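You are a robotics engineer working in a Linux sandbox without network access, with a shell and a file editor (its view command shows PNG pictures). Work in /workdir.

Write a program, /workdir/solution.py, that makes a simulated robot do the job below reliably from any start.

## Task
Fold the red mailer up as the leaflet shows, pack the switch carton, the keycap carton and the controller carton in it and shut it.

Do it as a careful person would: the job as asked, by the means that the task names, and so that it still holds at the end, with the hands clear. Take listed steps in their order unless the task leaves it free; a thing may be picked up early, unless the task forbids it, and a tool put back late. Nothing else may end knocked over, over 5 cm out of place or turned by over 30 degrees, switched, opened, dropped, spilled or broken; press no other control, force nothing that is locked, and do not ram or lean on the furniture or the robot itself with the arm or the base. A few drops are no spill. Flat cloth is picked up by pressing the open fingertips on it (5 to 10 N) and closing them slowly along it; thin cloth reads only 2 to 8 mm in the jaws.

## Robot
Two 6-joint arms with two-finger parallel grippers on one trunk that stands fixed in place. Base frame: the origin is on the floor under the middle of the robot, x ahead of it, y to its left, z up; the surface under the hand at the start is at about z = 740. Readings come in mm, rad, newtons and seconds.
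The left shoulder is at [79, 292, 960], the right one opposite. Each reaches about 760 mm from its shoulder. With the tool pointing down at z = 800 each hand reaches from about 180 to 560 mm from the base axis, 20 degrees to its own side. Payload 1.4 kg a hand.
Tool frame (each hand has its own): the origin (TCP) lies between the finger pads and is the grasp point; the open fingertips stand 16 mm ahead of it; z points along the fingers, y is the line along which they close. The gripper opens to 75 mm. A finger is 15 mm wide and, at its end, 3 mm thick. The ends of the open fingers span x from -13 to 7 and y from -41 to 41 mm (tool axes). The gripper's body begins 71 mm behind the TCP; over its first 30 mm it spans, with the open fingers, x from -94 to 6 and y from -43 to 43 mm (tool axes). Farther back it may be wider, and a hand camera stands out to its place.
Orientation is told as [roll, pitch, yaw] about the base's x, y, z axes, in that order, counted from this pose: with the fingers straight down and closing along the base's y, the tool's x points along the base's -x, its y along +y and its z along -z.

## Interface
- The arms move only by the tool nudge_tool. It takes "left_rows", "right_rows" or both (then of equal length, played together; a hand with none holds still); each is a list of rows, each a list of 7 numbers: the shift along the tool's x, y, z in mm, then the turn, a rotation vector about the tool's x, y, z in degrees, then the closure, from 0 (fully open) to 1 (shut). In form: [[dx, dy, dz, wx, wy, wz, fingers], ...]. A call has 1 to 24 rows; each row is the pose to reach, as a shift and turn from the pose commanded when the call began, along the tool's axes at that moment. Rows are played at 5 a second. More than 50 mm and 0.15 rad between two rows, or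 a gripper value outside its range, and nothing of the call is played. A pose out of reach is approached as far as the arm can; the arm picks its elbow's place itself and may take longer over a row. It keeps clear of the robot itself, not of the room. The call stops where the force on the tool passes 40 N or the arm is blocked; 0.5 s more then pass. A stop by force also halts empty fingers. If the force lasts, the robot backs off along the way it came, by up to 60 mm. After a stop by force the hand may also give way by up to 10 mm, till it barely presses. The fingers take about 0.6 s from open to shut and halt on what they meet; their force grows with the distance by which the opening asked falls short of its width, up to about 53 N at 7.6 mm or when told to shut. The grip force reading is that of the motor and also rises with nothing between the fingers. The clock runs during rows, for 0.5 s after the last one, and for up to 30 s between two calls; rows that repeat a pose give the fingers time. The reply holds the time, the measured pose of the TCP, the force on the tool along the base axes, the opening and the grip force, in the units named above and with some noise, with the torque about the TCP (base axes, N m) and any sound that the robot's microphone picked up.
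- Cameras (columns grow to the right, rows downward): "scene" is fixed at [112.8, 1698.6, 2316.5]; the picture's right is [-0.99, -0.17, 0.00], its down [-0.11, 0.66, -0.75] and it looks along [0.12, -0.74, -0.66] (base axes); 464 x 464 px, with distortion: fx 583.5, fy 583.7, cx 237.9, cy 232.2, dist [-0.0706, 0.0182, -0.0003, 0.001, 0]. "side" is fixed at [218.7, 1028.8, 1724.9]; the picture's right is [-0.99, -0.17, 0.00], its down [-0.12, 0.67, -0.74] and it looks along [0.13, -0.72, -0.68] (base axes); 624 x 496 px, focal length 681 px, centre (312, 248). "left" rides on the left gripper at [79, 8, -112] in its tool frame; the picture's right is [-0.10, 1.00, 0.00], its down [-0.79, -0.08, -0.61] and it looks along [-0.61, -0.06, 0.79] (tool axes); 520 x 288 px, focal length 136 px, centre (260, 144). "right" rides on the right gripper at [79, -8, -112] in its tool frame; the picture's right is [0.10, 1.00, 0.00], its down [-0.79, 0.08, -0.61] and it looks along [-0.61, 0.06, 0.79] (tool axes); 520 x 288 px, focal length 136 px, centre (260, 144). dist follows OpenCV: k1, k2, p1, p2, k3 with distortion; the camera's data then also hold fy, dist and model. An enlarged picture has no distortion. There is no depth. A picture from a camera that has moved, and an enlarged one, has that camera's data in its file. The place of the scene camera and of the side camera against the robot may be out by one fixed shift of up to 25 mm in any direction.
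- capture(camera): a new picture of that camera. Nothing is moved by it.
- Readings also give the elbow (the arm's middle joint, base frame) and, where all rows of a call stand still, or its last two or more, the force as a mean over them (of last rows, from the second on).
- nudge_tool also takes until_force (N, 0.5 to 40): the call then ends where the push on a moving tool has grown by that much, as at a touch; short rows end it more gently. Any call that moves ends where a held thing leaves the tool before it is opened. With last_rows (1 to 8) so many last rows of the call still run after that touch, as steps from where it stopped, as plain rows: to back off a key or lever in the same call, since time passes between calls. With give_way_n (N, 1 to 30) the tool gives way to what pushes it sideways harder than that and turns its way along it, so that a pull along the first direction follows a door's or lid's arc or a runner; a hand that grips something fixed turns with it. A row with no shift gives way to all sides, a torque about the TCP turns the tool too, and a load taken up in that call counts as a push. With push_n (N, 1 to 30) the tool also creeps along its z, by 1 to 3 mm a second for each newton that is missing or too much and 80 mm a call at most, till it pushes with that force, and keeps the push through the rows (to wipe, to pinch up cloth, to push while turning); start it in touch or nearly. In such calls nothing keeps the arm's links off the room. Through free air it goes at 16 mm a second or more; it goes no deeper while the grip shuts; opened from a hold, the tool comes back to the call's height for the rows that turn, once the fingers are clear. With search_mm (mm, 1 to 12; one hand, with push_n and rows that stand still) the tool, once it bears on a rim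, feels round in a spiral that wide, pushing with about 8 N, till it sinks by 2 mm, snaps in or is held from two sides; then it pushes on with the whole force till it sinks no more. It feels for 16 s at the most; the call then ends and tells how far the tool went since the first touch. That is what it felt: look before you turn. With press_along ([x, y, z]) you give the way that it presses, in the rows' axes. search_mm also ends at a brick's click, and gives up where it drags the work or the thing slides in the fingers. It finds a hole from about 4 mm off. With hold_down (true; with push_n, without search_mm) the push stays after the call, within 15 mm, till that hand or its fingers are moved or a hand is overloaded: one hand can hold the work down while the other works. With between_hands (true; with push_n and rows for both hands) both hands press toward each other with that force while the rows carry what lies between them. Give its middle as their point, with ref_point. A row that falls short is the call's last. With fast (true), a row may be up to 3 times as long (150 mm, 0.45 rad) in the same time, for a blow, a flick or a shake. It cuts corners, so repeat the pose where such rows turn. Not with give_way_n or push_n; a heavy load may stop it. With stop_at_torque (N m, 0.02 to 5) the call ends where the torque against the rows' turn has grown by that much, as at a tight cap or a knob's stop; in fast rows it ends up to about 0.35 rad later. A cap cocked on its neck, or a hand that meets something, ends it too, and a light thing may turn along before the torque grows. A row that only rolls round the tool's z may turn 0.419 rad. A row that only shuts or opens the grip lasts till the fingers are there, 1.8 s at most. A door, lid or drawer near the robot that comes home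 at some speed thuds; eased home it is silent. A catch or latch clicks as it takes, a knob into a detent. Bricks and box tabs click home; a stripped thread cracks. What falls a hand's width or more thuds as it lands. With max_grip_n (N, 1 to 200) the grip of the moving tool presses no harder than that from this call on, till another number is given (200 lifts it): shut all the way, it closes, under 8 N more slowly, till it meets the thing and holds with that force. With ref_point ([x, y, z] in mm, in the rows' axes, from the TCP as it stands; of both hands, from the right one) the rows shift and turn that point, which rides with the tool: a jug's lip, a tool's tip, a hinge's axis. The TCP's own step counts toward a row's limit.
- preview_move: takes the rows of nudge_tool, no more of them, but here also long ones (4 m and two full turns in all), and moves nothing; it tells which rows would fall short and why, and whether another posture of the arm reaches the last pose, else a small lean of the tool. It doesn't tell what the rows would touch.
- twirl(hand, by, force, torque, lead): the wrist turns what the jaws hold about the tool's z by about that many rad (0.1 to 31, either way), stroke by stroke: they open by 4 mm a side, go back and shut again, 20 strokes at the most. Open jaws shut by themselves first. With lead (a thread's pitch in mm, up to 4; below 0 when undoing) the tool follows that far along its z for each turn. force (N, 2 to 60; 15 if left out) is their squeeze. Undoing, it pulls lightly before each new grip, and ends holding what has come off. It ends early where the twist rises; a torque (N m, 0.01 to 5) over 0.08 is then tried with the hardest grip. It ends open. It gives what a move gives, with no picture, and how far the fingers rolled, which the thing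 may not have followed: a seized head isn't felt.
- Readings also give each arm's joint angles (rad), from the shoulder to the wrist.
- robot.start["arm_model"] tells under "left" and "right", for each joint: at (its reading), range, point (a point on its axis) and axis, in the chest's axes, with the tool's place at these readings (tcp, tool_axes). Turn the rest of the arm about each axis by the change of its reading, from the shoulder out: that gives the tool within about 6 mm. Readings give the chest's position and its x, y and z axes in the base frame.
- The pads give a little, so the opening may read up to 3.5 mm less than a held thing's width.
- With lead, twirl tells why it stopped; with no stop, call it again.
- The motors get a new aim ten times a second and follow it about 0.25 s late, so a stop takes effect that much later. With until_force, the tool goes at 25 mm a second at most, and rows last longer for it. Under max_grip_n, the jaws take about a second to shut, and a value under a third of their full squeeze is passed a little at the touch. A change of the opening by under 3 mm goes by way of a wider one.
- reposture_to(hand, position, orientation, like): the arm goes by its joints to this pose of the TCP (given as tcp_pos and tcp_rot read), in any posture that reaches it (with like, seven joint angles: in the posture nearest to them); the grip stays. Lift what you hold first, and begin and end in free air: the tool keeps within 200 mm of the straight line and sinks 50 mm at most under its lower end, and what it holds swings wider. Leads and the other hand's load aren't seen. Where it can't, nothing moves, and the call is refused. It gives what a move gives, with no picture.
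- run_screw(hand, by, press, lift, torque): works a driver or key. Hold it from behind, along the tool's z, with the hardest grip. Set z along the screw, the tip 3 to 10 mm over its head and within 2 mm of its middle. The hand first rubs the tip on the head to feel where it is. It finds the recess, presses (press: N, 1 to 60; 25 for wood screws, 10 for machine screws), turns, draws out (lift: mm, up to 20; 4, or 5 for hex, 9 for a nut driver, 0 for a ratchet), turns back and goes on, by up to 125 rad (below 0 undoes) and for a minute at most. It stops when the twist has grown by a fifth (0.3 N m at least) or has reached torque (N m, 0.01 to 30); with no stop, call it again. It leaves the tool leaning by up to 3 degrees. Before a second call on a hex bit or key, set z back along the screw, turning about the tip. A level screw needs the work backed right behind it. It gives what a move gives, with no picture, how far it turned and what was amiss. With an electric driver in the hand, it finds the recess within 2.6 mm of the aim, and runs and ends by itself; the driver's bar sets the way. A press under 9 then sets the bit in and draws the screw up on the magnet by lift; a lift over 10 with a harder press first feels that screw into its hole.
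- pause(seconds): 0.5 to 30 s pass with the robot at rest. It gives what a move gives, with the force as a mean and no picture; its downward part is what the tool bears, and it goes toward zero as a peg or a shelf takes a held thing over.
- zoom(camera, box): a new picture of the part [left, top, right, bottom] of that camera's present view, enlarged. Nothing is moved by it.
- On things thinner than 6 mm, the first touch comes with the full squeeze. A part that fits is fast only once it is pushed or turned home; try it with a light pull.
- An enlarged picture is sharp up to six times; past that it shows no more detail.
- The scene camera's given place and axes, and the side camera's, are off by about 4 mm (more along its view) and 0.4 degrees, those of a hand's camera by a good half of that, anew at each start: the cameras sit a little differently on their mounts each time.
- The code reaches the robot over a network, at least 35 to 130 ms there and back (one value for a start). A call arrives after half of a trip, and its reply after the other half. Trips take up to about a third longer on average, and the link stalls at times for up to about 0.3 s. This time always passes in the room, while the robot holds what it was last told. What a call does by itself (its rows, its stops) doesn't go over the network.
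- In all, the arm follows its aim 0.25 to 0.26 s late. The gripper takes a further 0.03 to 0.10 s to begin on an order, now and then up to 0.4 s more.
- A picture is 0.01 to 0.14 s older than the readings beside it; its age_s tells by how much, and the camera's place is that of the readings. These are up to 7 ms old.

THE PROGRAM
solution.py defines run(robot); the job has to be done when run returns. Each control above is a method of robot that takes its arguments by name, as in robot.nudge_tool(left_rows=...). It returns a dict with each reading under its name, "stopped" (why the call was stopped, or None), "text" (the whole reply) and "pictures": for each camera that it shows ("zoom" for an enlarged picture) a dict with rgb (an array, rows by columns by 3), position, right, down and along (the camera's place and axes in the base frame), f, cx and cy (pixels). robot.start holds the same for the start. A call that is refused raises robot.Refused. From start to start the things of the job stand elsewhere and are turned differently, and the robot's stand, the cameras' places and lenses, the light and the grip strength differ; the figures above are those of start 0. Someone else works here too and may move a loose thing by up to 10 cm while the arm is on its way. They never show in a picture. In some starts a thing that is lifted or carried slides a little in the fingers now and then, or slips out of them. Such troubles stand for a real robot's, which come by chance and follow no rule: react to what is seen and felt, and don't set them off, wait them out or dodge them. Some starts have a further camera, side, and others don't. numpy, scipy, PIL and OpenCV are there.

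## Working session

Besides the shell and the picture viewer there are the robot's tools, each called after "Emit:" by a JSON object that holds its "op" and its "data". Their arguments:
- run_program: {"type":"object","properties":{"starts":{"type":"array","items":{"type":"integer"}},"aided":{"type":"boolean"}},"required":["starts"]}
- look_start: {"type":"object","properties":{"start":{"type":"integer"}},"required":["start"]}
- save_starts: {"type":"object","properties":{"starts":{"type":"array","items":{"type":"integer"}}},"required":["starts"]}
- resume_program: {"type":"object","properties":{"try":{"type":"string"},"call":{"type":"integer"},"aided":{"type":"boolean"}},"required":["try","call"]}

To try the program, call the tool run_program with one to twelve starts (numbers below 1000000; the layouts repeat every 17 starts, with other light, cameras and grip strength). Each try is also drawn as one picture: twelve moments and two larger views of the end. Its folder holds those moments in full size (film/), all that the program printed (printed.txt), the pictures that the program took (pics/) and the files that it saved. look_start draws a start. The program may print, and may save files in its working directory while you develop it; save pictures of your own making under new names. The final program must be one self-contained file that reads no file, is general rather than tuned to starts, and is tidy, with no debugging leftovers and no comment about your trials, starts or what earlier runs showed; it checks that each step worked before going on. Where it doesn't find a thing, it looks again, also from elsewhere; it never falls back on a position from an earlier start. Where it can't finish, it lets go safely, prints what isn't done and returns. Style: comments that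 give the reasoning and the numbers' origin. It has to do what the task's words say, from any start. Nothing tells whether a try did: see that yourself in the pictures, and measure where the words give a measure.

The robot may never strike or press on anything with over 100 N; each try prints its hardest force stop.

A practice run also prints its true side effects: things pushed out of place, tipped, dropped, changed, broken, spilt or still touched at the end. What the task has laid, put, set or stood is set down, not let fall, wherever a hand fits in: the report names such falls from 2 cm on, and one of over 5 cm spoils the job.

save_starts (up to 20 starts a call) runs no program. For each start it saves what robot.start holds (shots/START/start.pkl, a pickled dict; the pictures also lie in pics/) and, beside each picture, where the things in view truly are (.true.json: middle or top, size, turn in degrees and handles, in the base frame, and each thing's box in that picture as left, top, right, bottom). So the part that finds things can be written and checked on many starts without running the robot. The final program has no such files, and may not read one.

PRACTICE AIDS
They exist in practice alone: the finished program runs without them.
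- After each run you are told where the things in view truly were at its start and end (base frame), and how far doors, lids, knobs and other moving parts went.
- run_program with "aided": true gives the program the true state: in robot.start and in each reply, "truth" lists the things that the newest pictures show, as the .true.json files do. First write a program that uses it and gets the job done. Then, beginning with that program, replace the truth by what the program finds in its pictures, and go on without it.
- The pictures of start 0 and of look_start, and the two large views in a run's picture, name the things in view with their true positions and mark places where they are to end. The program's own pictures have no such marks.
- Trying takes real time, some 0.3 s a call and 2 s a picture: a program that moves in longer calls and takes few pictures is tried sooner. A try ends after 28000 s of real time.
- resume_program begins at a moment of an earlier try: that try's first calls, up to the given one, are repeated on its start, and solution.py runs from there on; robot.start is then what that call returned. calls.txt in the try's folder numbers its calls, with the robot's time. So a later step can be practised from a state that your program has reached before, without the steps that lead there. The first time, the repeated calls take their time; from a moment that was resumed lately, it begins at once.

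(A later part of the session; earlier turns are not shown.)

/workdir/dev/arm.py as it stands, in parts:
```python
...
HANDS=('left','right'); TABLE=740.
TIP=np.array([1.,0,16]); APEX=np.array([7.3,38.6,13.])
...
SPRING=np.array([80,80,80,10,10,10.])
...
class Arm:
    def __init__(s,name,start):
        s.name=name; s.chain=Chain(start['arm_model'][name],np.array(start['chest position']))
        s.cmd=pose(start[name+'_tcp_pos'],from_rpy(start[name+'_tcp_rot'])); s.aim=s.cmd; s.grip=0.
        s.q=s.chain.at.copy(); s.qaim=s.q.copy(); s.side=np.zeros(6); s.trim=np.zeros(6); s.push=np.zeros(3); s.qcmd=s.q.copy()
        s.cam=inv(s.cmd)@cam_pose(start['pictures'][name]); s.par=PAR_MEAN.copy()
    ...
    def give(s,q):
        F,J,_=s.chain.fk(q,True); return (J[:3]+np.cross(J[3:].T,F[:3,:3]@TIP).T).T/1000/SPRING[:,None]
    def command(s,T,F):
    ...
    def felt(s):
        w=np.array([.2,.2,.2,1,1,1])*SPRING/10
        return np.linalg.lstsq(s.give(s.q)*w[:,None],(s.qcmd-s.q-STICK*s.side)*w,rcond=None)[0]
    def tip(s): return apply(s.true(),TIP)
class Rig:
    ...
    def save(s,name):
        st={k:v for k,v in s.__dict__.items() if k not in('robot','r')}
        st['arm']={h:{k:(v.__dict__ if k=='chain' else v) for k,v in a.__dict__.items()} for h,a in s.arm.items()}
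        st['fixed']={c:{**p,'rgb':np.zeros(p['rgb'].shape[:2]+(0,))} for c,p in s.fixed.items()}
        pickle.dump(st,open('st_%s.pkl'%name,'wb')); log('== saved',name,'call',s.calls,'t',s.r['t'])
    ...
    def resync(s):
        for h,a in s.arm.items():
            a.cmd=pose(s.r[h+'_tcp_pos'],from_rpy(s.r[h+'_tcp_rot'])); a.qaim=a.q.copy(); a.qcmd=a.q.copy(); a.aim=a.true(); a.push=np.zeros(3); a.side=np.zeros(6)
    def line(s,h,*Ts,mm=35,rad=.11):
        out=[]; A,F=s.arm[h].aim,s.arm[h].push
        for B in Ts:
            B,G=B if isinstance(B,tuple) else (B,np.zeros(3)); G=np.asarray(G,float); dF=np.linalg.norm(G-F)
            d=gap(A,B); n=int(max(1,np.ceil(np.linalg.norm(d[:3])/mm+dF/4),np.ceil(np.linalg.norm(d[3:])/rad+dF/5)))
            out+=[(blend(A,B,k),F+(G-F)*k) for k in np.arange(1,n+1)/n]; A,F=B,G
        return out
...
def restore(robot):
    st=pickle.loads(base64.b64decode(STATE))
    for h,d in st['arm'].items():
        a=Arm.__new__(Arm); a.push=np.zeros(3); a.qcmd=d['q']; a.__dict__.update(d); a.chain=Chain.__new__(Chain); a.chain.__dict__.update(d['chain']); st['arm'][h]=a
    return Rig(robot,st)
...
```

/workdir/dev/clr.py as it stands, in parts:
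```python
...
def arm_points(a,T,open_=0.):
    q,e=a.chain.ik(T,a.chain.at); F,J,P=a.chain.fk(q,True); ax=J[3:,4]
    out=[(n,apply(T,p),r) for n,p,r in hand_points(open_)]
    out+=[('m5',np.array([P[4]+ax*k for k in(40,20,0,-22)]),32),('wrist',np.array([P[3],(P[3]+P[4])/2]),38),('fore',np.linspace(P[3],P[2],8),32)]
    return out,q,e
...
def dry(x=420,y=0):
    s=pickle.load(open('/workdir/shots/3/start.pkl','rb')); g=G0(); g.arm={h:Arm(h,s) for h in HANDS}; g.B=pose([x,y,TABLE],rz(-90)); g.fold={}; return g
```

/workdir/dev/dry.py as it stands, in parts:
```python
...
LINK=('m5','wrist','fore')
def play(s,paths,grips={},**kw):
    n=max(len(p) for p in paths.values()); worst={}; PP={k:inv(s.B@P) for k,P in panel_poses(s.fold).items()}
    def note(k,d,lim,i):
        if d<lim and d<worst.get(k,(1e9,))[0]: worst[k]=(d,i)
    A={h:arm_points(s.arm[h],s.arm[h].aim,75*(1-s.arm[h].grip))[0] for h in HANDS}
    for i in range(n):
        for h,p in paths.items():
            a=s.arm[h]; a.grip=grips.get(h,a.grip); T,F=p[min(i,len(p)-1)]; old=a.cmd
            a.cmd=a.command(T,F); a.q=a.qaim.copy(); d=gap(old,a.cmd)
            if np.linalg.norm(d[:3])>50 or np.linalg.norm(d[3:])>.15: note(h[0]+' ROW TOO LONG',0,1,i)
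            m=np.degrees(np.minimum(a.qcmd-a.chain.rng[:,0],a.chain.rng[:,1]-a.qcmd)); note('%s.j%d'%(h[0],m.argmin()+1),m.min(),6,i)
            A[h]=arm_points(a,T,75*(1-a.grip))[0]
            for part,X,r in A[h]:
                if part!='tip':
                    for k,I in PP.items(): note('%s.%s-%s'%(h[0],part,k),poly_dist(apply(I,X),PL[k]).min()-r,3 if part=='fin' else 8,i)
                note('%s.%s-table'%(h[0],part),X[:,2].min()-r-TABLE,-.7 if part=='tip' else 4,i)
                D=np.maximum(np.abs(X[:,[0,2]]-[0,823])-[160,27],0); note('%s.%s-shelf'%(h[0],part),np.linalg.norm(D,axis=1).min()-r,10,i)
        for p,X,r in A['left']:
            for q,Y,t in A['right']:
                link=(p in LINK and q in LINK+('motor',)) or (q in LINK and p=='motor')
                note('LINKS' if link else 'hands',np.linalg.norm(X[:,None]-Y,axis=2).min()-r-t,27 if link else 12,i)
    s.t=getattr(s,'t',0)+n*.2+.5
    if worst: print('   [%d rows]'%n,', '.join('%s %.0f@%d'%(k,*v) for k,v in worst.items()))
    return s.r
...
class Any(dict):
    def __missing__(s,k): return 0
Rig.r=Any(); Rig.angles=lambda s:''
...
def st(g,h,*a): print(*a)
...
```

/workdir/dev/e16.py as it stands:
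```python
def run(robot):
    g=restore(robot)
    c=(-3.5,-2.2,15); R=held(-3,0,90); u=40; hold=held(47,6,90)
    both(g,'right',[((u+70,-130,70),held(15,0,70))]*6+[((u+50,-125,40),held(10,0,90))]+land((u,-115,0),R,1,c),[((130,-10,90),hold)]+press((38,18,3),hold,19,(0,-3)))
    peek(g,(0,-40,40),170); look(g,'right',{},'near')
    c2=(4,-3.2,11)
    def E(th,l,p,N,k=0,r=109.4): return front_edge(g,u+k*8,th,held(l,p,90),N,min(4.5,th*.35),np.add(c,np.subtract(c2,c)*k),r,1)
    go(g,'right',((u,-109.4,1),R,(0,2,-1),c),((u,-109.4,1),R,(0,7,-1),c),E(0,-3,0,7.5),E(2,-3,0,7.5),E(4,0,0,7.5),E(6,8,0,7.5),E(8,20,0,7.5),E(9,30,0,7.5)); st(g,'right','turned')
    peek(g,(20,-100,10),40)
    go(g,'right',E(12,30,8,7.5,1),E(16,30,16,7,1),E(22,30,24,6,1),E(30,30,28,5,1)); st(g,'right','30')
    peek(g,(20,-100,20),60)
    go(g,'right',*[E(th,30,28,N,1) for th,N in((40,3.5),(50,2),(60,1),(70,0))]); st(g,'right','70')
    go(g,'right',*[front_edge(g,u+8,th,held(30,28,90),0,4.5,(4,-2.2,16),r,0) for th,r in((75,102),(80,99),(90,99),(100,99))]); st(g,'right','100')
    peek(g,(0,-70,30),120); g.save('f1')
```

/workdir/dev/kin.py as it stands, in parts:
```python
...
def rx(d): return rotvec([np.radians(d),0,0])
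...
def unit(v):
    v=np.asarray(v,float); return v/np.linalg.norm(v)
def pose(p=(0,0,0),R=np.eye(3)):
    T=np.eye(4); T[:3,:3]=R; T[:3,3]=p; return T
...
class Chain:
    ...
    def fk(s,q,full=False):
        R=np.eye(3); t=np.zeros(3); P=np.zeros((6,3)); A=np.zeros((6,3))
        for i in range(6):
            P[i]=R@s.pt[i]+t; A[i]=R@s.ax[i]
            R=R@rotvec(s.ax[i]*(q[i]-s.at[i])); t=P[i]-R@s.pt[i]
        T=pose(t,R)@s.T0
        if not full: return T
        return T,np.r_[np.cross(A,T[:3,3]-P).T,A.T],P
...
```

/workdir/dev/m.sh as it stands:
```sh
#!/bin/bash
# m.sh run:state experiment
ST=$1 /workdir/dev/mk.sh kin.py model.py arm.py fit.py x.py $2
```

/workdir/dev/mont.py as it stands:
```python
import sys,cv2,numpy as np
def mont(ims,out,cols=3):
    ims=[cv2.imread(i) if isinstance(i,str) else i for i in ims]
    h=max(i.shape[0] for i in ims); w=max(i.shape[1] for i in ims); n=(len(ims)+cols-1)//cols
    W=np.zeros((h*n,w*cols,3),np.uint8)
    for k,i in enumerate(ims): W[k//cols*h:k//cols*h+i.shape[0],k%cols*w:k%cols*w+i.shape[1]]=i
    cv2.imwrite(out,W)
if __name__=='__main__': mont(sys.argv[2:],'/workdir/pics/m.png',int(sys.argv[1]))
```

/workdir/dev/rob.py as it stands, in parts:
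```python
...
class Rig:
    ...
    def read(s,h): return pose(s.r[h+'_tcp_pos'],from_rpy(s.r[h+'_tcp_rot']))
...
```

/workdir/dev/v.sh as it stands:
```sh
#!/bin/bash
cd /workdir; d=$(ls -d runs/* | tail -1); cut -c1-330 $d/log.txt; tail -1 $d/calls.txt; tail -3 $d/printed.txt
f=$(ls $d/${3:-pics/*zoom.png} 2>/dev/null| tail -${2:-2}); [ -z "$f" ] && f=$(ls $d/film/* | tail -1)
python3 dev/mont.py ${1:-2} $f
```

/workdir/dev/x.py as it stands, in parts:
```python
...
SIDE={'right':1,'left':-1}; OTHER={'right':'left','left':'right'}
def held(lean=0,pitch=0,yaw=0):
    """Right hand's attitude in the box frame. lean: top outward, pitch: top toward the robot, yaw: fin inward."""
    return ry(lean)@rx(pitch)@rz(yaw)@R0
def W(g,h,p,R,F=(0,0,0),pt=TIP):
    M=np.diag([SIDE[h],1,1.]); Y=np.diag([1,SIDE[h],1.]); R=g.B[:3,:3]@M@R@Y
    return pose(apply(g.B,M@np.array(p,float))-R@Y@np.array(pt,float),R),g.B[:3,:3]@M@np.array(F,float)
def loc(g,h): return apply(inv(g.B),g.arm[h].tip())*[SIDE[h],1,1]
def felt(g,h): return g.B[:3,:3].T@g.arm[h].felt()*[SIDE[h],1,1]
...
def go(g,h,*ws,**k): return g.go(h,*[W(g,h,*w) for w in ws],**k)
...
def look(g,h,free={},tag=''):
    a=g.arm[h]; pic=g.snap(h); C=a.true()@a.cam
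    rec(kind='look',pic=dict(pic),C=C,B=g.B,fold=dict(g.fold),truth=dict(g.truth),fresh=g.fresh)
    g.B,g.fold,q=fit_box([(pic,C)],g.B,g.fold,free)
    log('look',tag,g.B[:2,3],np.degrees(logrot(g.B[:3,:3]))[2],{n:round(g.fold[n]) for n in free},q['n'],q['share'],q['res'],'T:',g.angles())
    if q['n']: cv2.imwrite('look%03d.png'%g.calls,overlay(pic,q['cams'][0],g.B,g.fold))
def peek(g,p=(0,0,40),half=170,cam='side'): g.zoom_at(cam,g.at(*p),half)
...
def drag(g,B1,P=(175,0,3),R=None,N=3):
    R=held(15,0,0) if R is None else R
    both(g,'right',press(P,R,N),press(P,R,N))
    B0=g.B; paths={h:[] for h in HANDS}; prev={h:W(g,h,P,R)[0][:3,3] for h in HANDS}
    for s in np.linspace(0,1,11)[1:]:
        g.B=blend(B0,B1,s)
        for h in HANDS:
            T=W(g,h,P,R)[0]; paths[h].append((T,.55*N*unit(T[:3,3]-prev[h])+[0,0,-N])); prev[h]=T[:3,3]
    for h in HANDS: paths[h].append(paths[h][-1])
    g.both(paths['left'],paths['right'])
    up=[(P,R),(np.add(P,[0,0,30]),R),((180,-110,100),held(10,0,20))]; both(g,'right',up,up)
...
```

View /workdir/pics/m.png

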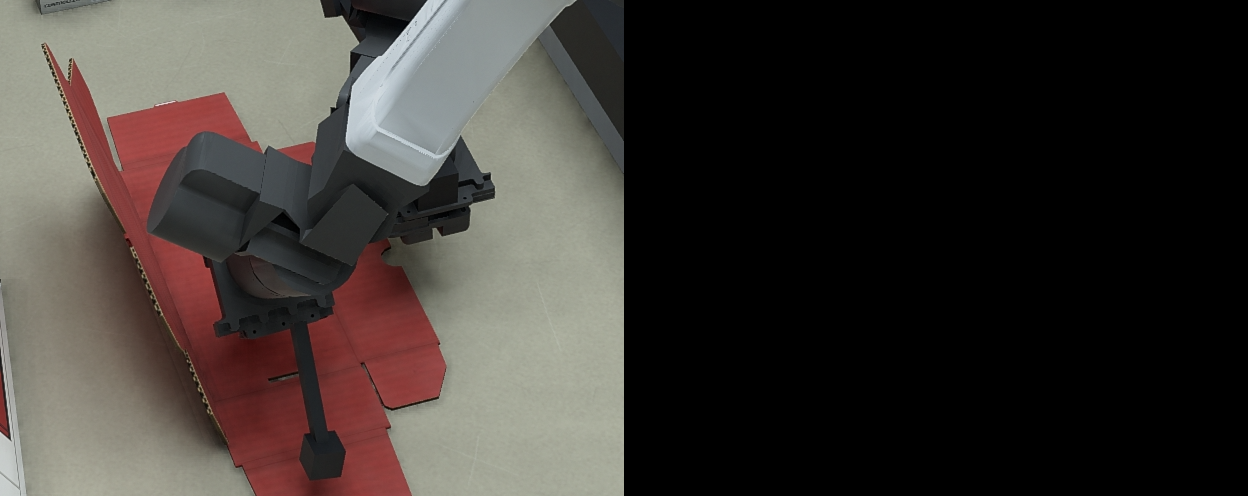

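```bash
cd /workdir/dev; python3 - <<'E'
s=open('dry.py').read()
a=s.index("        for p,X,r in A['left']:"); b=s.index("    s.t=getattr")
s=s[:a]+'''        C={h:arm_points(s.arm[h],s.arm[h].cmd)[0] for h in HANDS}
        for (p,X,r),(_,X2,_) in zip(A['left'],C['left']):
            for (q,Y,t),(_,Y2,_) in zip(A['right'],C['right']):
                note('hands',np.linalg.norm(X[:,None]-Y,axis=2).min()-r-t,12,i)
                if (p in LINK and q in LINK+('motor','rail')) or (q in LINK and p in('motor','rail')):
                    note('LINKS '+p+'/'+q,np.linalg.norm(X2[:,None]-Y2,axis=2).min()-r-t,(10 if 'rail' in(p,q) else 25),i)
'''+s[b:]
open('dry.py','w').write(s)
E
python3 dry.py 29:B e16.py
for v in 's/u=40; hold=held(47,6,90)/u=60; hold=held(55,3,90)/; s/press((38,18,3),hold,19,(0,-3))/press((25,22,3),hold,19)/' 's/u=40; hold=held(47,6,90)/u=75; hold=held(50,3,90)/; s/press((38,18,3),hold,19,(0,-3))/press((20,22,3),hold,19)/' 's/u=40; hold=held(47,6,90)/u=60; hold=held(50,8,60)/; s/press((38,18,3),hold,19,(0,-3))/press((20,15,3),hold,19)/'; do sed "$v" e16.py > t.py; echo; python3 dry.py 29:B t.py; done
```

```text
   [26 rows] LINKS wrist/m5 23@25
   [12 rows] LINKS wrist/m5 19@1
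turned
30
70
100
save f1 t+ 13.100000000000003

   [26 rows] l.rail-wingL 7@17, l.cam-innerL -7@20, l.rail-bearL 4@22, l.cam-table -4@20
turned
30
70
100
save f1 t+ 13.100000000000003

   [26 rows] l.m5-tuck 1@24, l.rail-wingL 6@21, l.rail-back 6@21, l.rail-lid 8@21, l.rail-bearL 7@21, l.cam-innerL 7@20
turned
30
70
100
save f1 t+ 13.100000000000003

   [26 rows] l.rail-lid -1@13
turned
30
70
100
save f1 t+ 13.100000000000003
```

```bash
cd /workdir/dev; sed -i 's/u=40; hold=held(47,6,90)/u=65; hold=held(46,6,90)/; s/press((38,18,3),hold,19,(0,-3))/press((25,18,3),hold,19,(0,-3))/; s/7\.5/6/g; s/(0,7,-1)/(0,6,-1)/; s/30,16,7,1/30,16,6,1/; s/30,24,6,1/30,24,5,1/; s/30,28,5,1/30,28,4,1/' e16.py; python3 dry.py 29:B e16.py; ./m.sh 29:B e16.py
```

```text
turned
30
70
100
save f1 t+ 13.100000000000003
```

Emit:
{"op": "resume_program", "data": {"try": "029_start3", "call": 80, "aided": true}}

```text
start 3: the program ran to its end; ended at 175 s after 11 calls; force stops 0; side effects: spares box is still touched; picture: runs/033_start3/film.png
truly, at the start (base frame, mm): red mailer middle [313.0, 25.0, 741.0], turned -89.0 degrees; switch carton middle [493.0, 246.0, 749.0], turned -125.0 degrees; red mailer inside top [317.0, 25.0, 743.0], turned -89.0 degrees; keycap carton middle [352.0, -318.0, 748.0], turned -103.0 degrees; controller carton middle [471.0, -212.0, 748.0], turned -173.0 degrees; red mailer right inner wall middle [317.0, -161.0, 741.0], turned to -0.0 degrees (shut 90.0, open 0.0); red mailer right wall top middle [316.0, -130.0, 741.0], turned to -0.0 degrees (shut 90.0, open 0.0); red mailer right outer wall middle [316.0, -97.0, 741.0], turned to -0.0 degrees (shut 90.0, open 0.0); red mailer right back ear middle [394.0, -85.0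, 741.0], turned to 0.0 degrees (shut 90.0, open 0.0); red mailer right front ear middle [236.0, -89.0, 741.0], turned to -0.0 degrees (shut 90.0, open 0.0); red mailer left front ear middle [231.0, 135.0, 741.0], turned to -0.0 degrees (shut 90.0, open 0.0); red mailer front wall middle [232.0, 23.0, 741.0], turned to 0.0 degrees (shut 90.0, open 0.0); red mailer right lid wing middle [475.0, -74.0, 741.0], turned to 0.0 degrees (shut 90.0, open 0.0); red mailer left outer wall middle [309.0, 147.0, 741.0], turned to -0.0 degrees (shut 90.0, open 0.0); red mailer left wall top middle [309.0, 180.0, 741.0], turned to -0.0 degrees (shut 90.0, open 0.0); red mailer left inner wall middle [308.0, 211.0, 741.0], turned to -0.0 degrees (shut 90.0, open 0.0)
truly, at the end (base frame, mm): red mailer middle [449.0, 2.0, 741.0], turned -89.0 degrees; switch carton middle [425.0, 371.0, 749.0], turned 180.0 degrees; red mailer inside top [453.0, 2.0, 743.0], turned -89.0 degrees; keycap carton middle [367.0, -370.0, 748.0], turned -180.0 degrees; controller carton middle [479.0, -371.0, 748.0], turned -180.0 degrees; red mailer back wall middle [509.0, 3.0, 770.0], turned to 74.2 degrees (shut 90.0, open 0.0); red mailer front wall middle [369.0, 0.0, 742.0], turned to 1.1 degrees (shut 90.0, open 0.0); red mailer left outer wall middle [446.0, 124.0, 742.0], turned to 0.8 degrees (shut 90.0, open 0.0); red mailer right front ear middle [373.0, -113.0, 742.0], turned to 0.0 degrees (shut 90.0, open 0.0); red mailer right outer wall middle [452.0, -121.0, 742.0], turned to 0.2 degrees (shut 90.0, open 0.0); red mailer left back ear middle [506.0, 116.0, 768.0], turned to -0.9 degrees (shut 90.0, open 0.0); red mailer right back ear middle [511.0, -109.0, 768.0], turned to -0.9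 degrees (shut 90.0, open 0.0); red mailer right wall top middle [453.0, -153.0, 742.0], turned to -0.1 degrees (shut 90.0, open 0.0); red mailer lid middle [530.0, 4.0, 845.0], turned to -0.1 degrees (shut 90.0, open 0.0); red mailer left front ear middle [367.0, 112.0, 742.0], turned to 0.0 degrees (shut 90.0, open 0.0); red mailer right lid wing middle [530.0, -99.0, 846.0], turned to 8.4 degrees (shut 90.0, open 0.0)
truly, parts that move: red mailer right inner wall turns from 90 (shut) to 0 (open) degrees: -0 at the start, -0 to 0.1 on the way, 0.1 at the end; red mailer right wall top turns from 90 (shut) to 0 (open) degrees: -0 at the start, -0.1 to -0 on the way, -0.1 at the end; red mailer right outer wall turns from 90 (shut) to 0 (open) degrees: -0 at the start, -0 to 0.2 on the way, 0.2 at the end; red mailer right back ear turns from 90 (shut) to 0 (open) degrees: 0 at the start, -0.9 to 0 on the way, -0.9 at the end; red mailer right front ear turns from 90 (shut) to 0 (open) degrees: -0 at the start, -0 to -0 on the way, 0 at the end; red mailer left front ear turns from 90 (shut) to 0 (open) degrees: -0 at the start, -0 to -0 on the way, 0 at the end; red mailer front wall turns from 90 (shut) to 0 (open) degrees: 0 at the start, 0 to 1.2 on the way, 1.1 at the end; red mailer right lid wing turns from 90 (shut) to 0 (open) degrees: 0 at the start, 0 to 8.4 on the way, 8.4 at the end
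```

```bash
cd /workdir; dev/v.sh 2 4
```

```text
look near [449.0, 1.1] -90.01 {} 36 0.16 0.07 T: back=74 bearL=0 | 446 2 741 y-90 t0
turned [52.2, -52.9, 33.7] F [0.0, 0.1, -0.1] back=74 front=1 bearL=0 outerL=0 bearR=0 | 449 2 741 y-89 t0
30 [56.3, -63.2, 60.7] F [-0.0, 0.4, -0.5] back=74 front=1 bearL=0 outerL=0 | 449 2 741 y-89 t0
70 [58.9, -40.6, 80.3] F [0.1, -0.1, -0.1] back=74 front=1 bearL=0 outerL=0 | 449 2 741 y-89 t0
100 [69.1, -22.6, 65.4] F [0.1, -0.5, 0.5] back=74 front=1 bearL=0 outerL=0 bearR=0 wingR=8 | 449 2 741 y-89 t0
== saved f1 call 91 t 174.5
91 174.7 s zoom
```

View /workdir/pics/m.png

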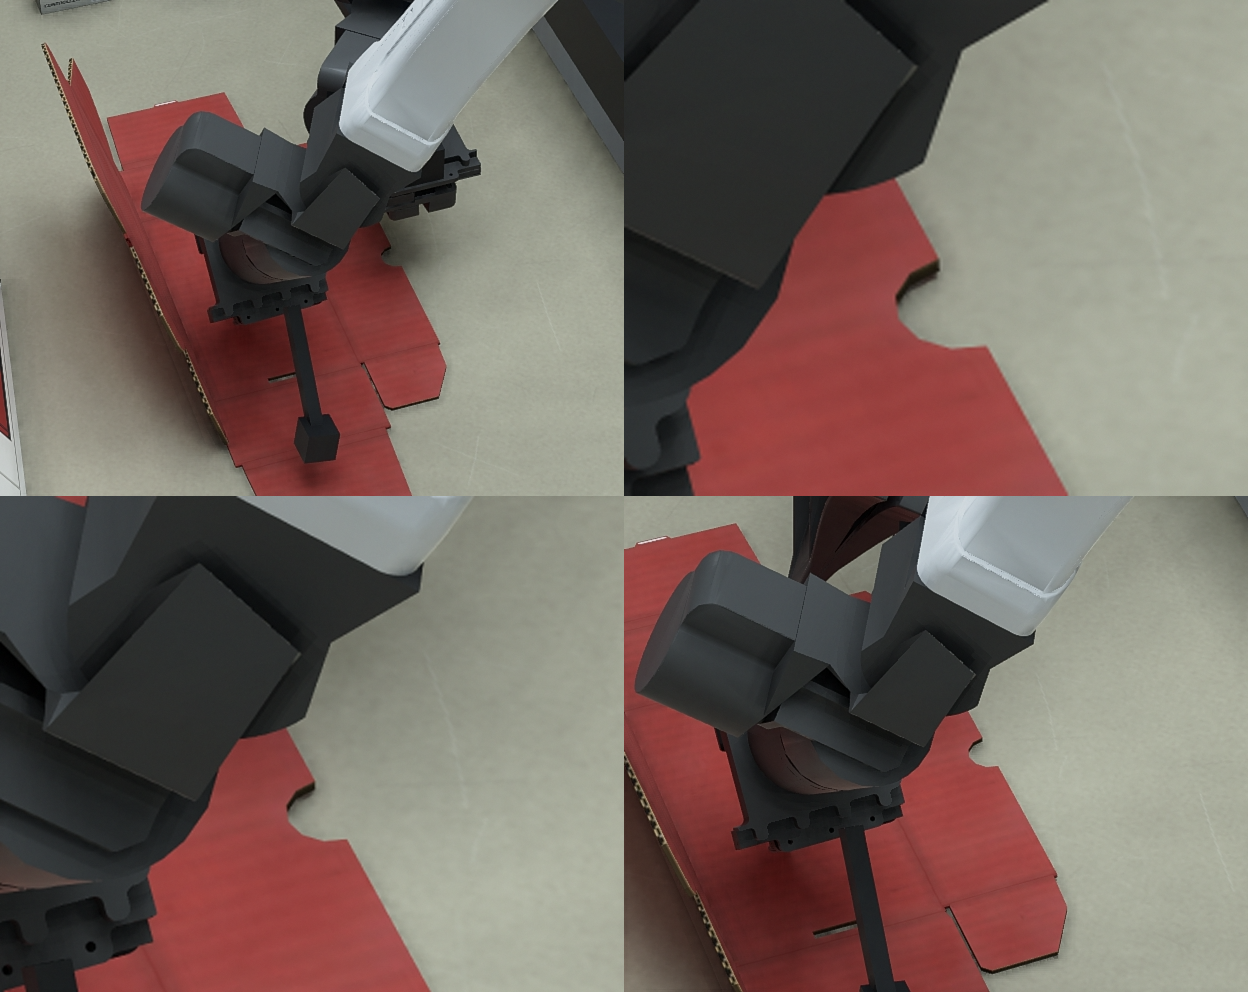

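```bash
cd /workdir/dev; python3 - <<'E'
s=open('arm.py').read()
s=s.replace("F,J,_=s.chain.fk(q,True); return (J[:3]+np.cross(J[3:].T,F[:3,:3]@TIP).T).T/1000/SPRING[:,None]","F,J,_=s.chain.fk(q,True); return np.r_[J[:3]+np.cross(J[3:].T,F[:3,:3]@TIP).T,J[3:]].T/1000/SPRING[:,None]")
s=s.replace("np.linalg.lstsq(s.give(s.q)*w","np.linalg.lstsq(s.give(s.q)[:,:3]*w")
s=s.replace("s.push=np.zeros(3)","s.push=np.zeros(6)").replace("a.push=np.zeros(3); a.side","a.push=np.zeros(6); a.side")
s=s.replace("(B,np.zeros(3)); G=np.asarray(G,float); dF=np.linalg.norm(G-F)","(B,np.zeros(6)); dF=np.linalg.norm((G-F)*[1,1,.6,.005,.005,.005])")
s=s.replace("a.__dict__.update(d); a.chain","a.__dict__.update(d); a.push=np.r_[a.push,0,0,0][:6]; a.chain")
s=s.replace("np.linalg.norm(d[:3])/mm+dF/4),np.ceil(np.linalg.norm(d[3:])/rad+dF/5)","np.linalg.norm(d[:3])/mm+dF/3),np.ceil(np.linalg.norm(d[3:])/rad+dF/4)")
open('arm.py','w').write(s)
s=open('x.py').read()
a=s.index("def W("); b=s.index("def loc(")
s=s[:a]+'''def W(g,h,p,R,F=(0,0,0),pt=TIP,*more):
    """more: further (force, tool point) pairs"""
    M=g.B[:3,:3]@np.diag([SIDE[h],1,1.]); Y=np.diag([1,SIDE[h],1.]); R=M@R@Y
    w=sum(np.r_[M@f,np.cross(R@Y@(np.array(at)-TIP),M@f)] for f,at in((F,pt),*more))
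    return pose(g.B[:3,3]+M@p-R@Y@pt,R),w
'''+s[b:]
s=s.replace(".55*N*unit(T[:3,3]-prev[h])+[0,0,-N]","np.r_[.55*N*unit(T[:3,3]-prev[h])+[0,0,-N],0,0,0]")
open('x.py','w').write(s)
E
cat > e18.py <<'E'
def run(robot):
    g=restore(robot); h='right'; u=60; lean=25; w=67
    def K(d,w,P,T,vi=-46,z=3):
        """inner tip at vi; hand turned by d towards the box"""
        R=rx(-d)@held(lean,0,90); t=np.radians(d)
        return ((u,vi,z),R,np.array([0,0,-P]),(6,-w/2,16),(T*np.array([0,np.sin(t),np.cos(t)]),(6,w/2,16)))
    go(g,h,((u+40,-90,70),held(lean,0,70)),*[K(-2.5,w,0,0,z=z) for z in(30,16,10,6.5)],K(-2.5,w,2,-.5),K(-2.5,w,14,-2),grip=1-w/75); st(g,h,'down',g.r[h+'_gripper_width'])
    peek(g,(u,-90,10),60)
    go(g,h,*[K(-2.5,w-3,14,-2)]*4,grip=1,max_grip_n=9); w=g.r[h+'_gripper_width']; st(g,h,'shut',w,g.r[h+'_grip_force'])
    for d,T in((-2.5,0),(0,1),(3,2),(6,3),(10,4),(15,4.5),(20,4.5),(25,4.5),(30,4.5),(35,4.5)):
        go(g,h,K(d,w,19,T)); st(g,h,d,g.r[h+'_gripper_width'],g.r[h+'_grip_force'])
        if d in(10,35): peek(g,(u,-90,10),60)
    go(g,h,K(20,w,19,2),K(10,w,19,0)); go(g,h,K(10,w,10,0),grip=0,max_grip_n=200); go(g,h,K(10,w,0,0),K(0,w,0,0,z=60)); peek(g,(0,-60,10),150); st(g,h,'off'); g.save('f1')
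E
python3 dry.py 29:B e18.py; ./m.sh 29:B e18.py
```

```text
down 0
shut 0 0
-2.5 0 0
0 0 0
3 0 0
6 0 0
10 0 0
15 0 0
   [1 rows] r.m5-lid -5@0, r.m5-tuck -8@0, r.m5-wingR 3@0
20 0 0
   [1 rows] r.m5-lid -24@0, r.m5-tuck -25@0, r.m5-wingR -11@0
25 0 0
   [1 rows] r.m5-lid -26@0, r.m5-tuck -24@0, r.m5-wingR -19@0, r.wrist-lid 6@0, r.wrist-tuck -10@0
30 0 0
   [1 rows] r.rail-lid 6@0, r.motor-lid 4@0, r.motor-tuck 7@0, r.motor-wingR 2@0, r.m5-lid -30@0, r.m5-tuck -21@0, r.m5-wingR -27@0, r.wrist-lid -10@0, r.wrist-tuck -28@0, r.wrist-wingR -4@0, r.fore-tuck 1@0
35 0 0
   [5 rows] r.m5-lid -26@0, r.m5-tuck -25@1, r.m5-wingR -19@0, r.wrist-lid 6@0, r.wrist-tuck -9@0
   [2 rows] r.tip-table -4@0
   [5 rows] r.tip-table -4@0
off
save f1 t+ 16.9
```

```bash
cd /workdir/dev; sed -i 's/u=60; lean=25/u=80; lean=40/; s/go(g,h,K(10,w,10,0),grip=0,max_grip_n=200); go(g,h,K(10,w,0,0),K(0,w,0,0,z=60))/go(g,h,K(10,w,10,0),grip=.05,max_grip_n=200); go(g,h,K(10,w,0,0,z=5),K(0,w,0,0,z=60))/' e18.py; python3 - <<'E'
s=open('/workdir/dev/dry.py').read()
s=s.replace("def __missing__(s,k): return 0","def __missing__(s,k): return 63 if 'width' in k else 0")
s=s.replace("75*(1-a.grip))[0]\n            for part","(63 if a.grip==1 and getattr(a,'limited',0) else 75*(1-a.grip)))[0]\n            for part").replace("old=a.cmd\n","old=a.cmd; a.limited=kw.get('max_grip_n',200 if not getattr(a,'limited',0) else 0)<100\n")
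open('/workdir/dev/dry.py','w').write(s)
E
python3 dry.py 29:B e18.py; ./m.sh 29:B e18.py
```

```text
down 63
shut 63 0
-2.5 63 0
0 63 0
3 63 0
6 63 0
10 63 0
15 63 0
20 63 0
   [1 rows] r.m5-wingR 8@0
25 63 0
   [1 rows] r.m5-wingR -8@0
30 63 0
   [1 rows] r.m5-wingR -20@0
35 63 0
   [5 rows] r.m5-wingR -8@0
off
save f1 t+ 16.9
```

Emit:
{"op": "resume_program", "data": {"try": "029_start3", "call": 80, "aided": true}}

```text
start 3: the program ran to its end; ended at 181 s after 19 calls; force stops 0; side effects: none; picture: runs/034_start3/film.png
truly, at the start (base frame, mm): red mailer middle [313.0, 25.0, 741.0], turned -89.0 degrees; switch carton middle [493.0, 246.0, 749.0], turned -125.0 degrees; red mailer inside top [317.0, 25.0, 743.0], turned -89.0 degrees; keycap carton middle [352.0, -318.0, 748.0], turned -103.0 degrees; controller carton middle [471.0, -212.0, 748.0], turned -173.0 degrees; red mailer right inner wall middle [317.0, -161.0, 741.0], turned to -0.0 degrees (shut 90.0, open 0.0); red mailer right wall top middle [316.0, -130.0, 741.0], turned to -0.0 degrees (shut 90.0, open 0.0); red mailer right outer wall middle [316.0, -97.0, 741.0], turned to -0.0 degrees (shut 90.0, open 0.0); red mailer right back ear middle [394.0, -85.0, 741.0], turned to 0.0 degrees (shut 90.0, open 0.0); red mailer right front ear middle [236.0, -89.0, 741.0], turned to -0.0 degrees (shut 90.0, open 0.0); red mailer left front ear middle [231.0, 135.0, 741.0], turned to -0.0 degrees (shut 90.0, open 0.0); red mailer front wall middle [232.0, 23.0, 741.0], turned to 0.0 degrees (shut 90.0, open 0.0); red mailer right lid wing middle [475.0, -74.0, 741.0], turned to 0.0 degrees (shut 90.0, open 0.0); red mailer left outer wall middle [309.0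, 147.0, 741.0], turned to -0.0 degrees (shut 90.0, open 0.0); red mailer left wall top middle [309.0, 180.0, 741.0], turned to -0.0 degrees (shut 90.0, open 0.0); red mailer left inner wall middle [308.0, 211.0, 741.0], turned to -0.0 degrees (shut 90.0, open 0.0)
truly, at the end (base frame, mm): red mailer middle [435.0, 1.0, 741.0], turned -94.0 degrees; switch carton middle [425.0, 371.0, 749.0], turned 180.0 degrees; red mailer inside top [439.0, 1.0, 743.0], turned -94.0 degrees; keycap carton middle [367.0, -370.0, 748.0], turned -180.0 degrees; controller carton middle [479.0, -371.0, 748.0], turned -180.0 degrees; red mailer right front ear middle [348.0, -106.0, 742.0], turned to 0.9 degrees (shut 90.0, open 0.0); red mailer right outer wall middle [426.0, -121.0, 742.0], turned to 0.6 degrees (shut 90.0, open 0.0); red mailer right wall top middle [424.0, -154.0, 742.0], turned to -0.1 degrees (shut 90.0, open 0.0); red mailer front wall middle [355.0, 6.0, 742.0], turned to 0.1 degrees (shut 90.0, open 0.0); red mailer right back ear middle [491.0, -116.0, 766.0], turned to -0.9 degrees (shut 90.0, open 0.0); red mailer right inner wall middle [422.0, -185.0, 742.0], turned to 0.1 degrees (shut 90.0, open 0.0); red mailer left front ear middle [363.0, 118.0, 742.0], turned to 0.0 degrees (shut 90.0, open 0.0); red mailer right lid wing middle [525.0, -108.0, 840.0], turned to 6.9 degrees (shut 90.0, open 0.0); red mailer back wall middle [499.0, -3.0, 768.0], turned to 63.8 degrees (shut 90.0, open 0.0); red mailer left inner wall middle [447.0, 187.0, 742.0], turned to 0.0 degrees (shut 90.0, open 0.0); red mailer left wall top middle [445.0, 155.0, 742.0], turned to -0.1 degrees (shut 90.0, open 0.0)
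truly, parts that move: red mailer right inner wall turns from 90 (shut) to 0 (open) degrees: -0 at the start, -0 to 0.1 on the way, 0.1 at the end; red mailer right wall top turns from 90 (shut) to 0 (open) degrees: -0 at the start, -0.1 to -0 on the way, -0.1 at the end; red mailer right outer wall turns from 90 (shut) to 0 (open) degrees: -0 at the start, -0 to 1.1 on the way, 0.6 at the end; red mailer right back ear turns from 90 (shut) to 0 (open) degrees: 0 at the start, -0.9 to 0 on the way, -0.9 at the end; red mailer right front ear turns from 90 (shut) to 0 (open) degrees: -0 at the start, -0 to 0.9 on the way, 0.9 at the end; red mailer left front ear turns from 90 (shut) to 0 (open) degrees: -0 at the start, -0 to -0 on the way, 0 at the end; red mailer front wall turns from 90 (shut) to 0 (open) degrees: 0 at the start, 0 to 9.7 on the way, 0.1 at the end; red mailer right lid wing turns from 90 (shut) to 0 (open) degrees: 0 at the start, 0 to 8.4 on the way, 6.9 at the end
```

```bash
cd /workdir; dev/v.sh 2 4
```

```text
down 67.2 [80.0, -84.5, 2.7] F [-0.9, -1.3, -16.0] back=74 bearR=0 | 446 2 741 y-90 t0
shut 60.9 9.7 [81.0, -83.1, 2.7] F [-1.1, -1.3, -16.3] back=74 bearR=0 | 445 2 742 y-90 t0
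-2.5 60.9 9.4 [81.1, -84.1, 2.8] F [-1.3, -1.9, -19.6] back=74 front=0 bearR=0 | 445 2 742 y-90 t0
0 60.6 9.3 [80.7, -83.3, 4.5] F [-0.9, -2.1, -18.3] back=74 front=3 bearR=0 | 445 2 741 y-90 t0
3 60.6 8.6 [80.7, -82.7, 6.5] F [-0.7, -2.2, -17.0] back=74 front=6 bearR=0 | 445 2 741 y-90 t0
6 60.4 8.3 [81.2, -81.6, 7.7] F [-0.8, -2.2, -15.6] back=74 front=9 bearR=0 | 445 2 741 y-90 t0
10 39.4 0.1 [81.3, -74.1, 8.7] F [-0.4, -2.3, -13.7] back=74 bearR=0 wingR=8 | 443 1 742 y-91 t0
15 20.6 0.0 [80.7, -70.1, 8.1] F [0.3, -2.3, -11.4] back=73 bearR=0 wingR=8 | 440 1 742 y-91 t0
20 0.0 10.7 [81.8, -66.7, 5.5] F [0.5, -1.8, -10.0] back=73 bearR=0 wingR=8 | 436 0 742 y-93 t0
  !! None ['the right forearm leant on something, up to 8 N']
25 0.0 10.5 [83.3, -58.8, 5.5] F [-0.2, -2.1, -9.8] back=68 bearR=0 wingR=8 | 437 0 741 y-93 t0
  !! None ['the right forearm leant on something, up to 8 N']
30 0.0 11.0 [82.7, -47.8, 5.8] F [-0.7, -2.5, -10.1] back=60 bearR=0 wingR=7 | 437 0 742 y-93 t0
  !! None ['the right forearm leant on something, up to 9 N']
35 0.0 11.0 [82.5, -38.7, 5.6] F [-1.2, -2.8, -10.6] back=52 bearR=0 fearR=0 wingR=7 outerR=1 | 436 0 743 y-93 t1
  !! None ['the right forearm leant on something, up to 6 N']
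off [76.1, -75.4, 63.3] F [0.2, -0.1, 0.1] back=63 bearR=0 fearR=0 wingR=6 outerR=0 | 435 1 741 y-94 t0
== saved f1 call 99 t 180.4
99 180.6 s zoom
```

View /workdir/pics/m.png

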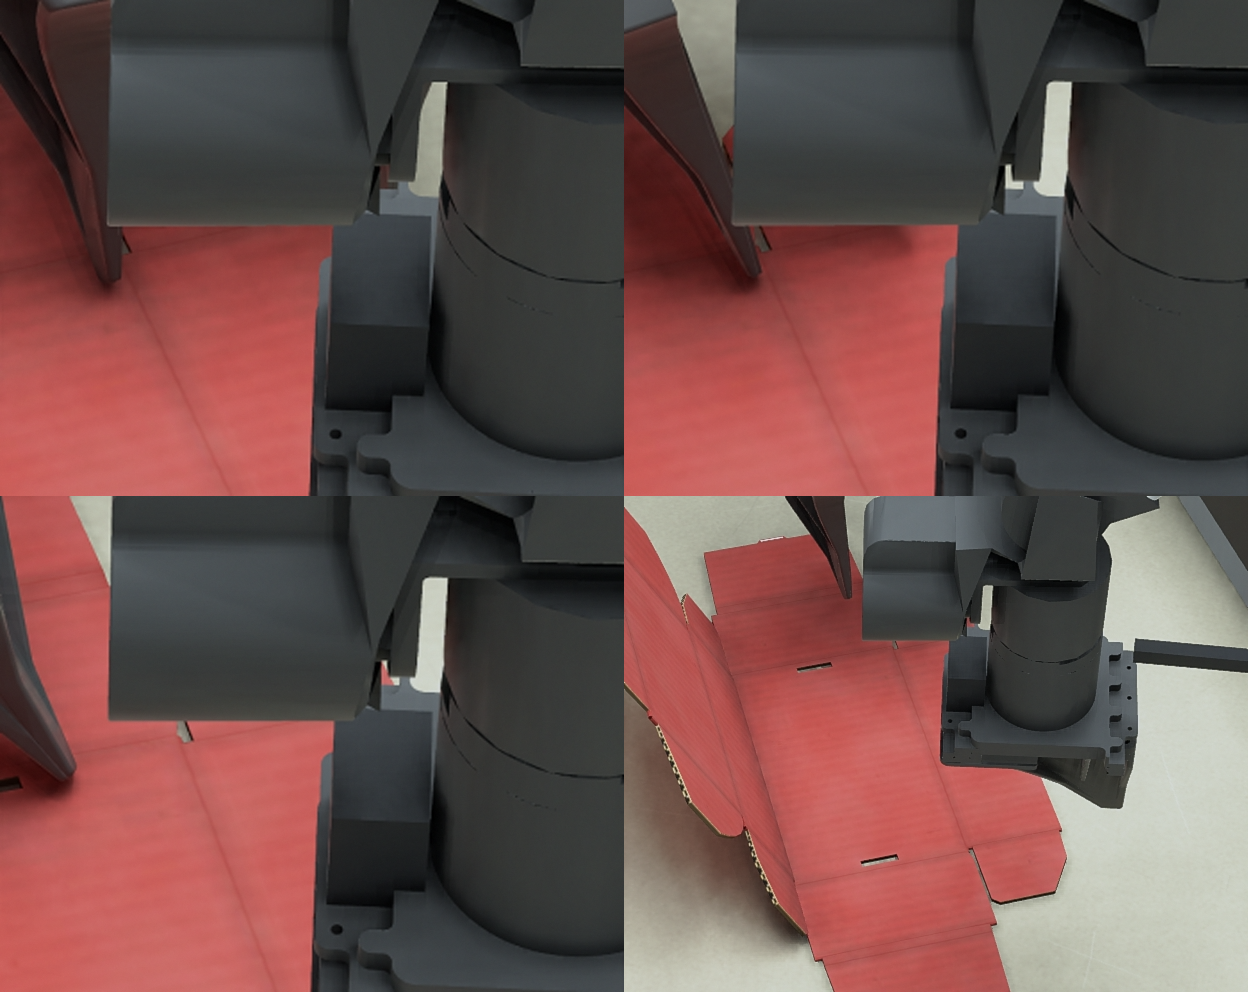

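```bash
cd /workdir/dev; cat > e18.py <<'E'
def run(robot):
    g=restore(robot); h='right'; u=80; lean=40
    def K(d,w,P,T,vi=-45,z=3):
        R=rx(-d)@held(lean,0,90); t=np.radians(d)
        return ((u,vi,z),R,np.array([0,0,-P]),(6,-w/2,16),(T*np.array([0,np.sin(t),np.cos(t)]),(6,w/2,16)))
    go(g,'left',((280,-120,100),held(20,0,20)))
    for N,P in((14,22),(20,26),(28,26)):
        w=68
        go(g,h,((u+40,-90,70),held(lean,0,70)),*[K(-2.5,w,0,0,z=z) for z in(30,16,10,6.5)],K(-2.5,w,2,-.5),K(-2.5,w,P-4,-2),grip=1-w/75,max_grip_n=200)
        peek(g,(u,-90,10),60)
        go(g,h,*[K(-2.5,w-3,P-4,-2)]*4,grip=1,max_grip_n=N); w=g.r[h+'_gripper_width']; st(g,h,'shut',N,w,g.r[h+'_grip_force']); ok=True
        for ds in([(-2.5,0),(0,1),(3,2),(6,3)],[(9,4)],[(12,4.5)],[(16,4.5)],[(20,4.5)],[(24,4.5)]):
            go(g,h,*[K(d,w,P,T) for d,T in ds]); st(g,h,ds[-1],g.r[h+'_gripper_width'],g.r[h+'_grip_force'])
            if g.r[h+'_gripper_width']<50: ok=False; break
        d=ds[-1][0]
        if ok: peek(g,(u,-90,10),60); go(g,h,K(10,w,P,0)); d=10
        go(g,h,K(d,w,0,0,z=6),grip=.05,max_grip_n=200); go(g,h,K(0,w,0,0,z=60),((150,-110,100),held(10,0,20))); look(g,h,{'front':8})
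        if ok: break
    peek(g,(0,-60,10),150); st(g,h,'off'); g.save('f1')
E
./m.sh 29:B e18.py
```

```text
(no output)
```

Emit:
{"op": "resume_program", "data": {"try": "029_start3", "call": 80, "aided": true}}

```text
start 3: the program ran to its end; ended at 205 s after 25 calls; force stops 0; side effects: none; picture: runs/035_start3/film.png
truly, at the start (base frame, mm): red mailer middle [313.0, 25.0, 741.0], turned -89.0 degrees; switch carton middle [493.0, 246.0, 749.0], turned -125.0 degrees; red mailer inside top [317.0, 25.0, 743.0], turned -89.0 degrees; keycap carton middle [352.0, -318.0, 748.0], turned -103.0 degrees; controller carton middle [471.0, -212.0, 748.0], turned -173.0 degrees; red mailer right inner wall middle [317.0, -161.0, 741.0], turned to -0.0 degrees (shut 90.0, open 0.0); red mailer right wall top middle [316.0, -130.0, 741.0], turned to -0.0 degrees (shut 90.0, open 0.0); red mailer right outer wall middle [316.0, -97.0, 741.0], turned to -0.0 degrees (shut 90.0, open 0.0); red mailer right back ear middle [394.0, -85.0, 741.0], turned to 0.0 degrees (shut 90.0, open 0.0); red mailer right front ear middle [236.0, -89.0, 741.0], turned to -0.0 degrees (shut 90.0, open 0.0); red mailer left front ear middle [231.0, 135.0, 741.0], turned to -0.0 degrees (shut 90.0, open 0.0); red mailer front wall middle [232.0, 23.0, 741.0], turned to 0.0 degrees (shut 90.0, open 0.0); red mailer right lid wing middle [475.0, -74.0, 741.0], turned to 0.0 degrees (shut 90.0, open 0.0); red mailer left outer wall middle [309.0, 147.0, 741.0], turned to -0.0 degrees (shut 90.0, open 0.0); red mailer left wall top middle [309.0, 180.0, 741.0], turned to -0.0 degrees (shut 90.0, open 0.0); red mailer left inner wall middle [308.0, 211.0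, 741.0], turned to -0.0 degrees (shut 90.0, open 0.0)
truly, at the end (base frame, mm): red mailer middle [451.0, 4.0, 741.0], turned -90.0 degrees; switch carton middle [425.0, 371.0, 749.0], turned 180.0 degrees; red mailer inside top [455.0, 4.0, 743.0], turned -90.0 degrees; keycap carton middle [367.0, -370.0, 748.0], turned -180.0 degrees; controller carton middle [479.0, -371.0, 748.0], turned -180.0 degrees; red mailer right front ear middle [372.0, -109.0, 742.0], turned to 0.3 degrees (shut 90.0, open 0.0); red mailer right wall top middle [452.0, -151.0, 742.0], turned to -0.1 degrees (shut 90.0, open 0.0); red mailer right outer wall middle [452.0, -119.0, 742.0], turned to 0.3 degrees (shut 90.0, open 0.0); red mailer right inner wall middle [452.0, -182.0, 742.0], turned to 0.1 degrees (shut 90.0, open 0.0); red mailer front wall middle [370.0, 3.0, 742.0], turned to 0.0 degrees (shut 90.0, open 0.0); red mailer left inner wall middle [449.0, 190.0, 742.0], turned to 0.1 degrees (shut 90.0, open 0.0); red mailer right back ear middle [511.0, -108.0, 768.0], turned to -0.9 degrees (shut 90.0, open 0.0); red mailer right lid wing middle [530.0, -98.0, 846.0], turned to 8.4 degrees (shut 90.0, open 0.0); red mailer left front ear middle [371.0, 116.0, 742.0], turned to 0.0 degrees (shut 90.0, open 0.0); red mailer left wall top middle [449.0, 159.0, 742.0], turned to -0.1 degrees (shut 90.0, open 0.0); red mailer left outer wall middle [450.0, 126.0, 742.0], turned to 0.0 degrees (shut 90.0, open 0.0)
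truly, parts that move: red mailer right inner wall turns from 90 (shut) to 0 (open) degrees: -0 at the start, -0 to 0.1 on the way, 0.1 at the end; red mailer right wall top turns from 90 (shut) to 0 (open) degrees: -0 at the start, -0.1 to -0 on the way, -0.1 at the end; red mailer right outer wall turns from 90 (shut) to 0 (open) degrees: -0 at the start, -0 to 0.4 on the way, 0.3 at the end; red mailer right back ear turns from 90 (shut) to 0 (open) degrees: 0 at the start, -0.9 to 0 on the way, -0.9 at the end; red mailer right front ear turns from 90 (shut) to 0 (open) degrees: -0 at the start, -0 to 0.3 on the way, 0.3 at the end; red mailer left front ear turns from 90 (shut) to 0 (open) degrees: -0 at the start, -0 to -0 on the way, 0 at the end; red mailer front wall turns from 90 (shut) to 0 (open) degrees: 0 at the start, 0 to 12.4 on the way, 0 at the end; red mailer right lid wing turns from 90 (shut) to 0 (open) degrees: 0 at the start, 0 to 8.4 on the way, 8.4 at the end
```

```bash
cd /workdir; dev/v.sh 2 4
```

```text
shut 14 61.8 10.9 [80.9, -84.7, 2.0] F [-0.9, -1.8, -19.9] back=74 bearR=0 wingR=8 | 445 1 742 y-90 t0
(6, 3) 61.2 10.3 [80.8, -82.0, 7.4] F [-0.6, -2.7, -18.1] back=74 front=9 bearR=0 wingR=8 | 445 1 741 y-90 t0
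(9, 4) 61.5 8.2 [81.3, -80.6, 9.4] F [-0.6, -2.5, -17.2] back=74 front=12 bearR=0 wingR=8 | 445 1 741 y-90 t0
(12, 4.5) 47.0 0.0 [80.8, -74.9, 10.0] F [-0.3, -2.5, -16.0] back=73 bearR=0 wingR=8 | 444 1 741 y-90 t0
look  [449.2, 0.6] -90.61 {'front': 0} 171 0.5 0.06 T: bearR=0 wingR=8 | 445 2 741 y-90 t0
shut 20 59.1 15.4 [82.0, -89.9, -0.9] F [-0.3, -2.5, -22.6] back=73 front=0 bearR=0 wingR=8 | 444 2 742 y-90 t0
(6, 3) 47.3 0.0 [80.0, -84.9, 6.3] F [0.1, -2.8, -21.6] back=73 bearR=0 wingR=8 | 444 2 742 y-90 t0
look  [449.6, 1.2] -90.23 {'front': 0} 171 0.5 0.05 T: bearR=0 wingR=8 | 446 2 741 y-90 t0
shut 28 51.3 17.2 [81.8, -93.6, -1.4] F [-0.1, -2.3, -22.7] back=73 front=2 bearR=0 wingR=8 | 445 2 742 y-90 t0
(6, 3) 46.9 27.0 [81.3, -88.8, 7.4] F [-0.7, -2.0, -23.4] back=73 front=12 bearR=0 wingR=8 | 446 2 742 y-90 t0
look  [454.6, 2.4] -89.93 {'front': 0} 164 0.49 0.05 T: bearR=0 wingR=8 | 451 4 741 y-90 t0
off [151.4, -116.2, 99.5] F [-0.1, 0.0, 0.2] bearR=0 wingR=8 | 451 4 741 y-90 t0
== saved f1 call 105 t 204.2
105 204.6 s zoom
```

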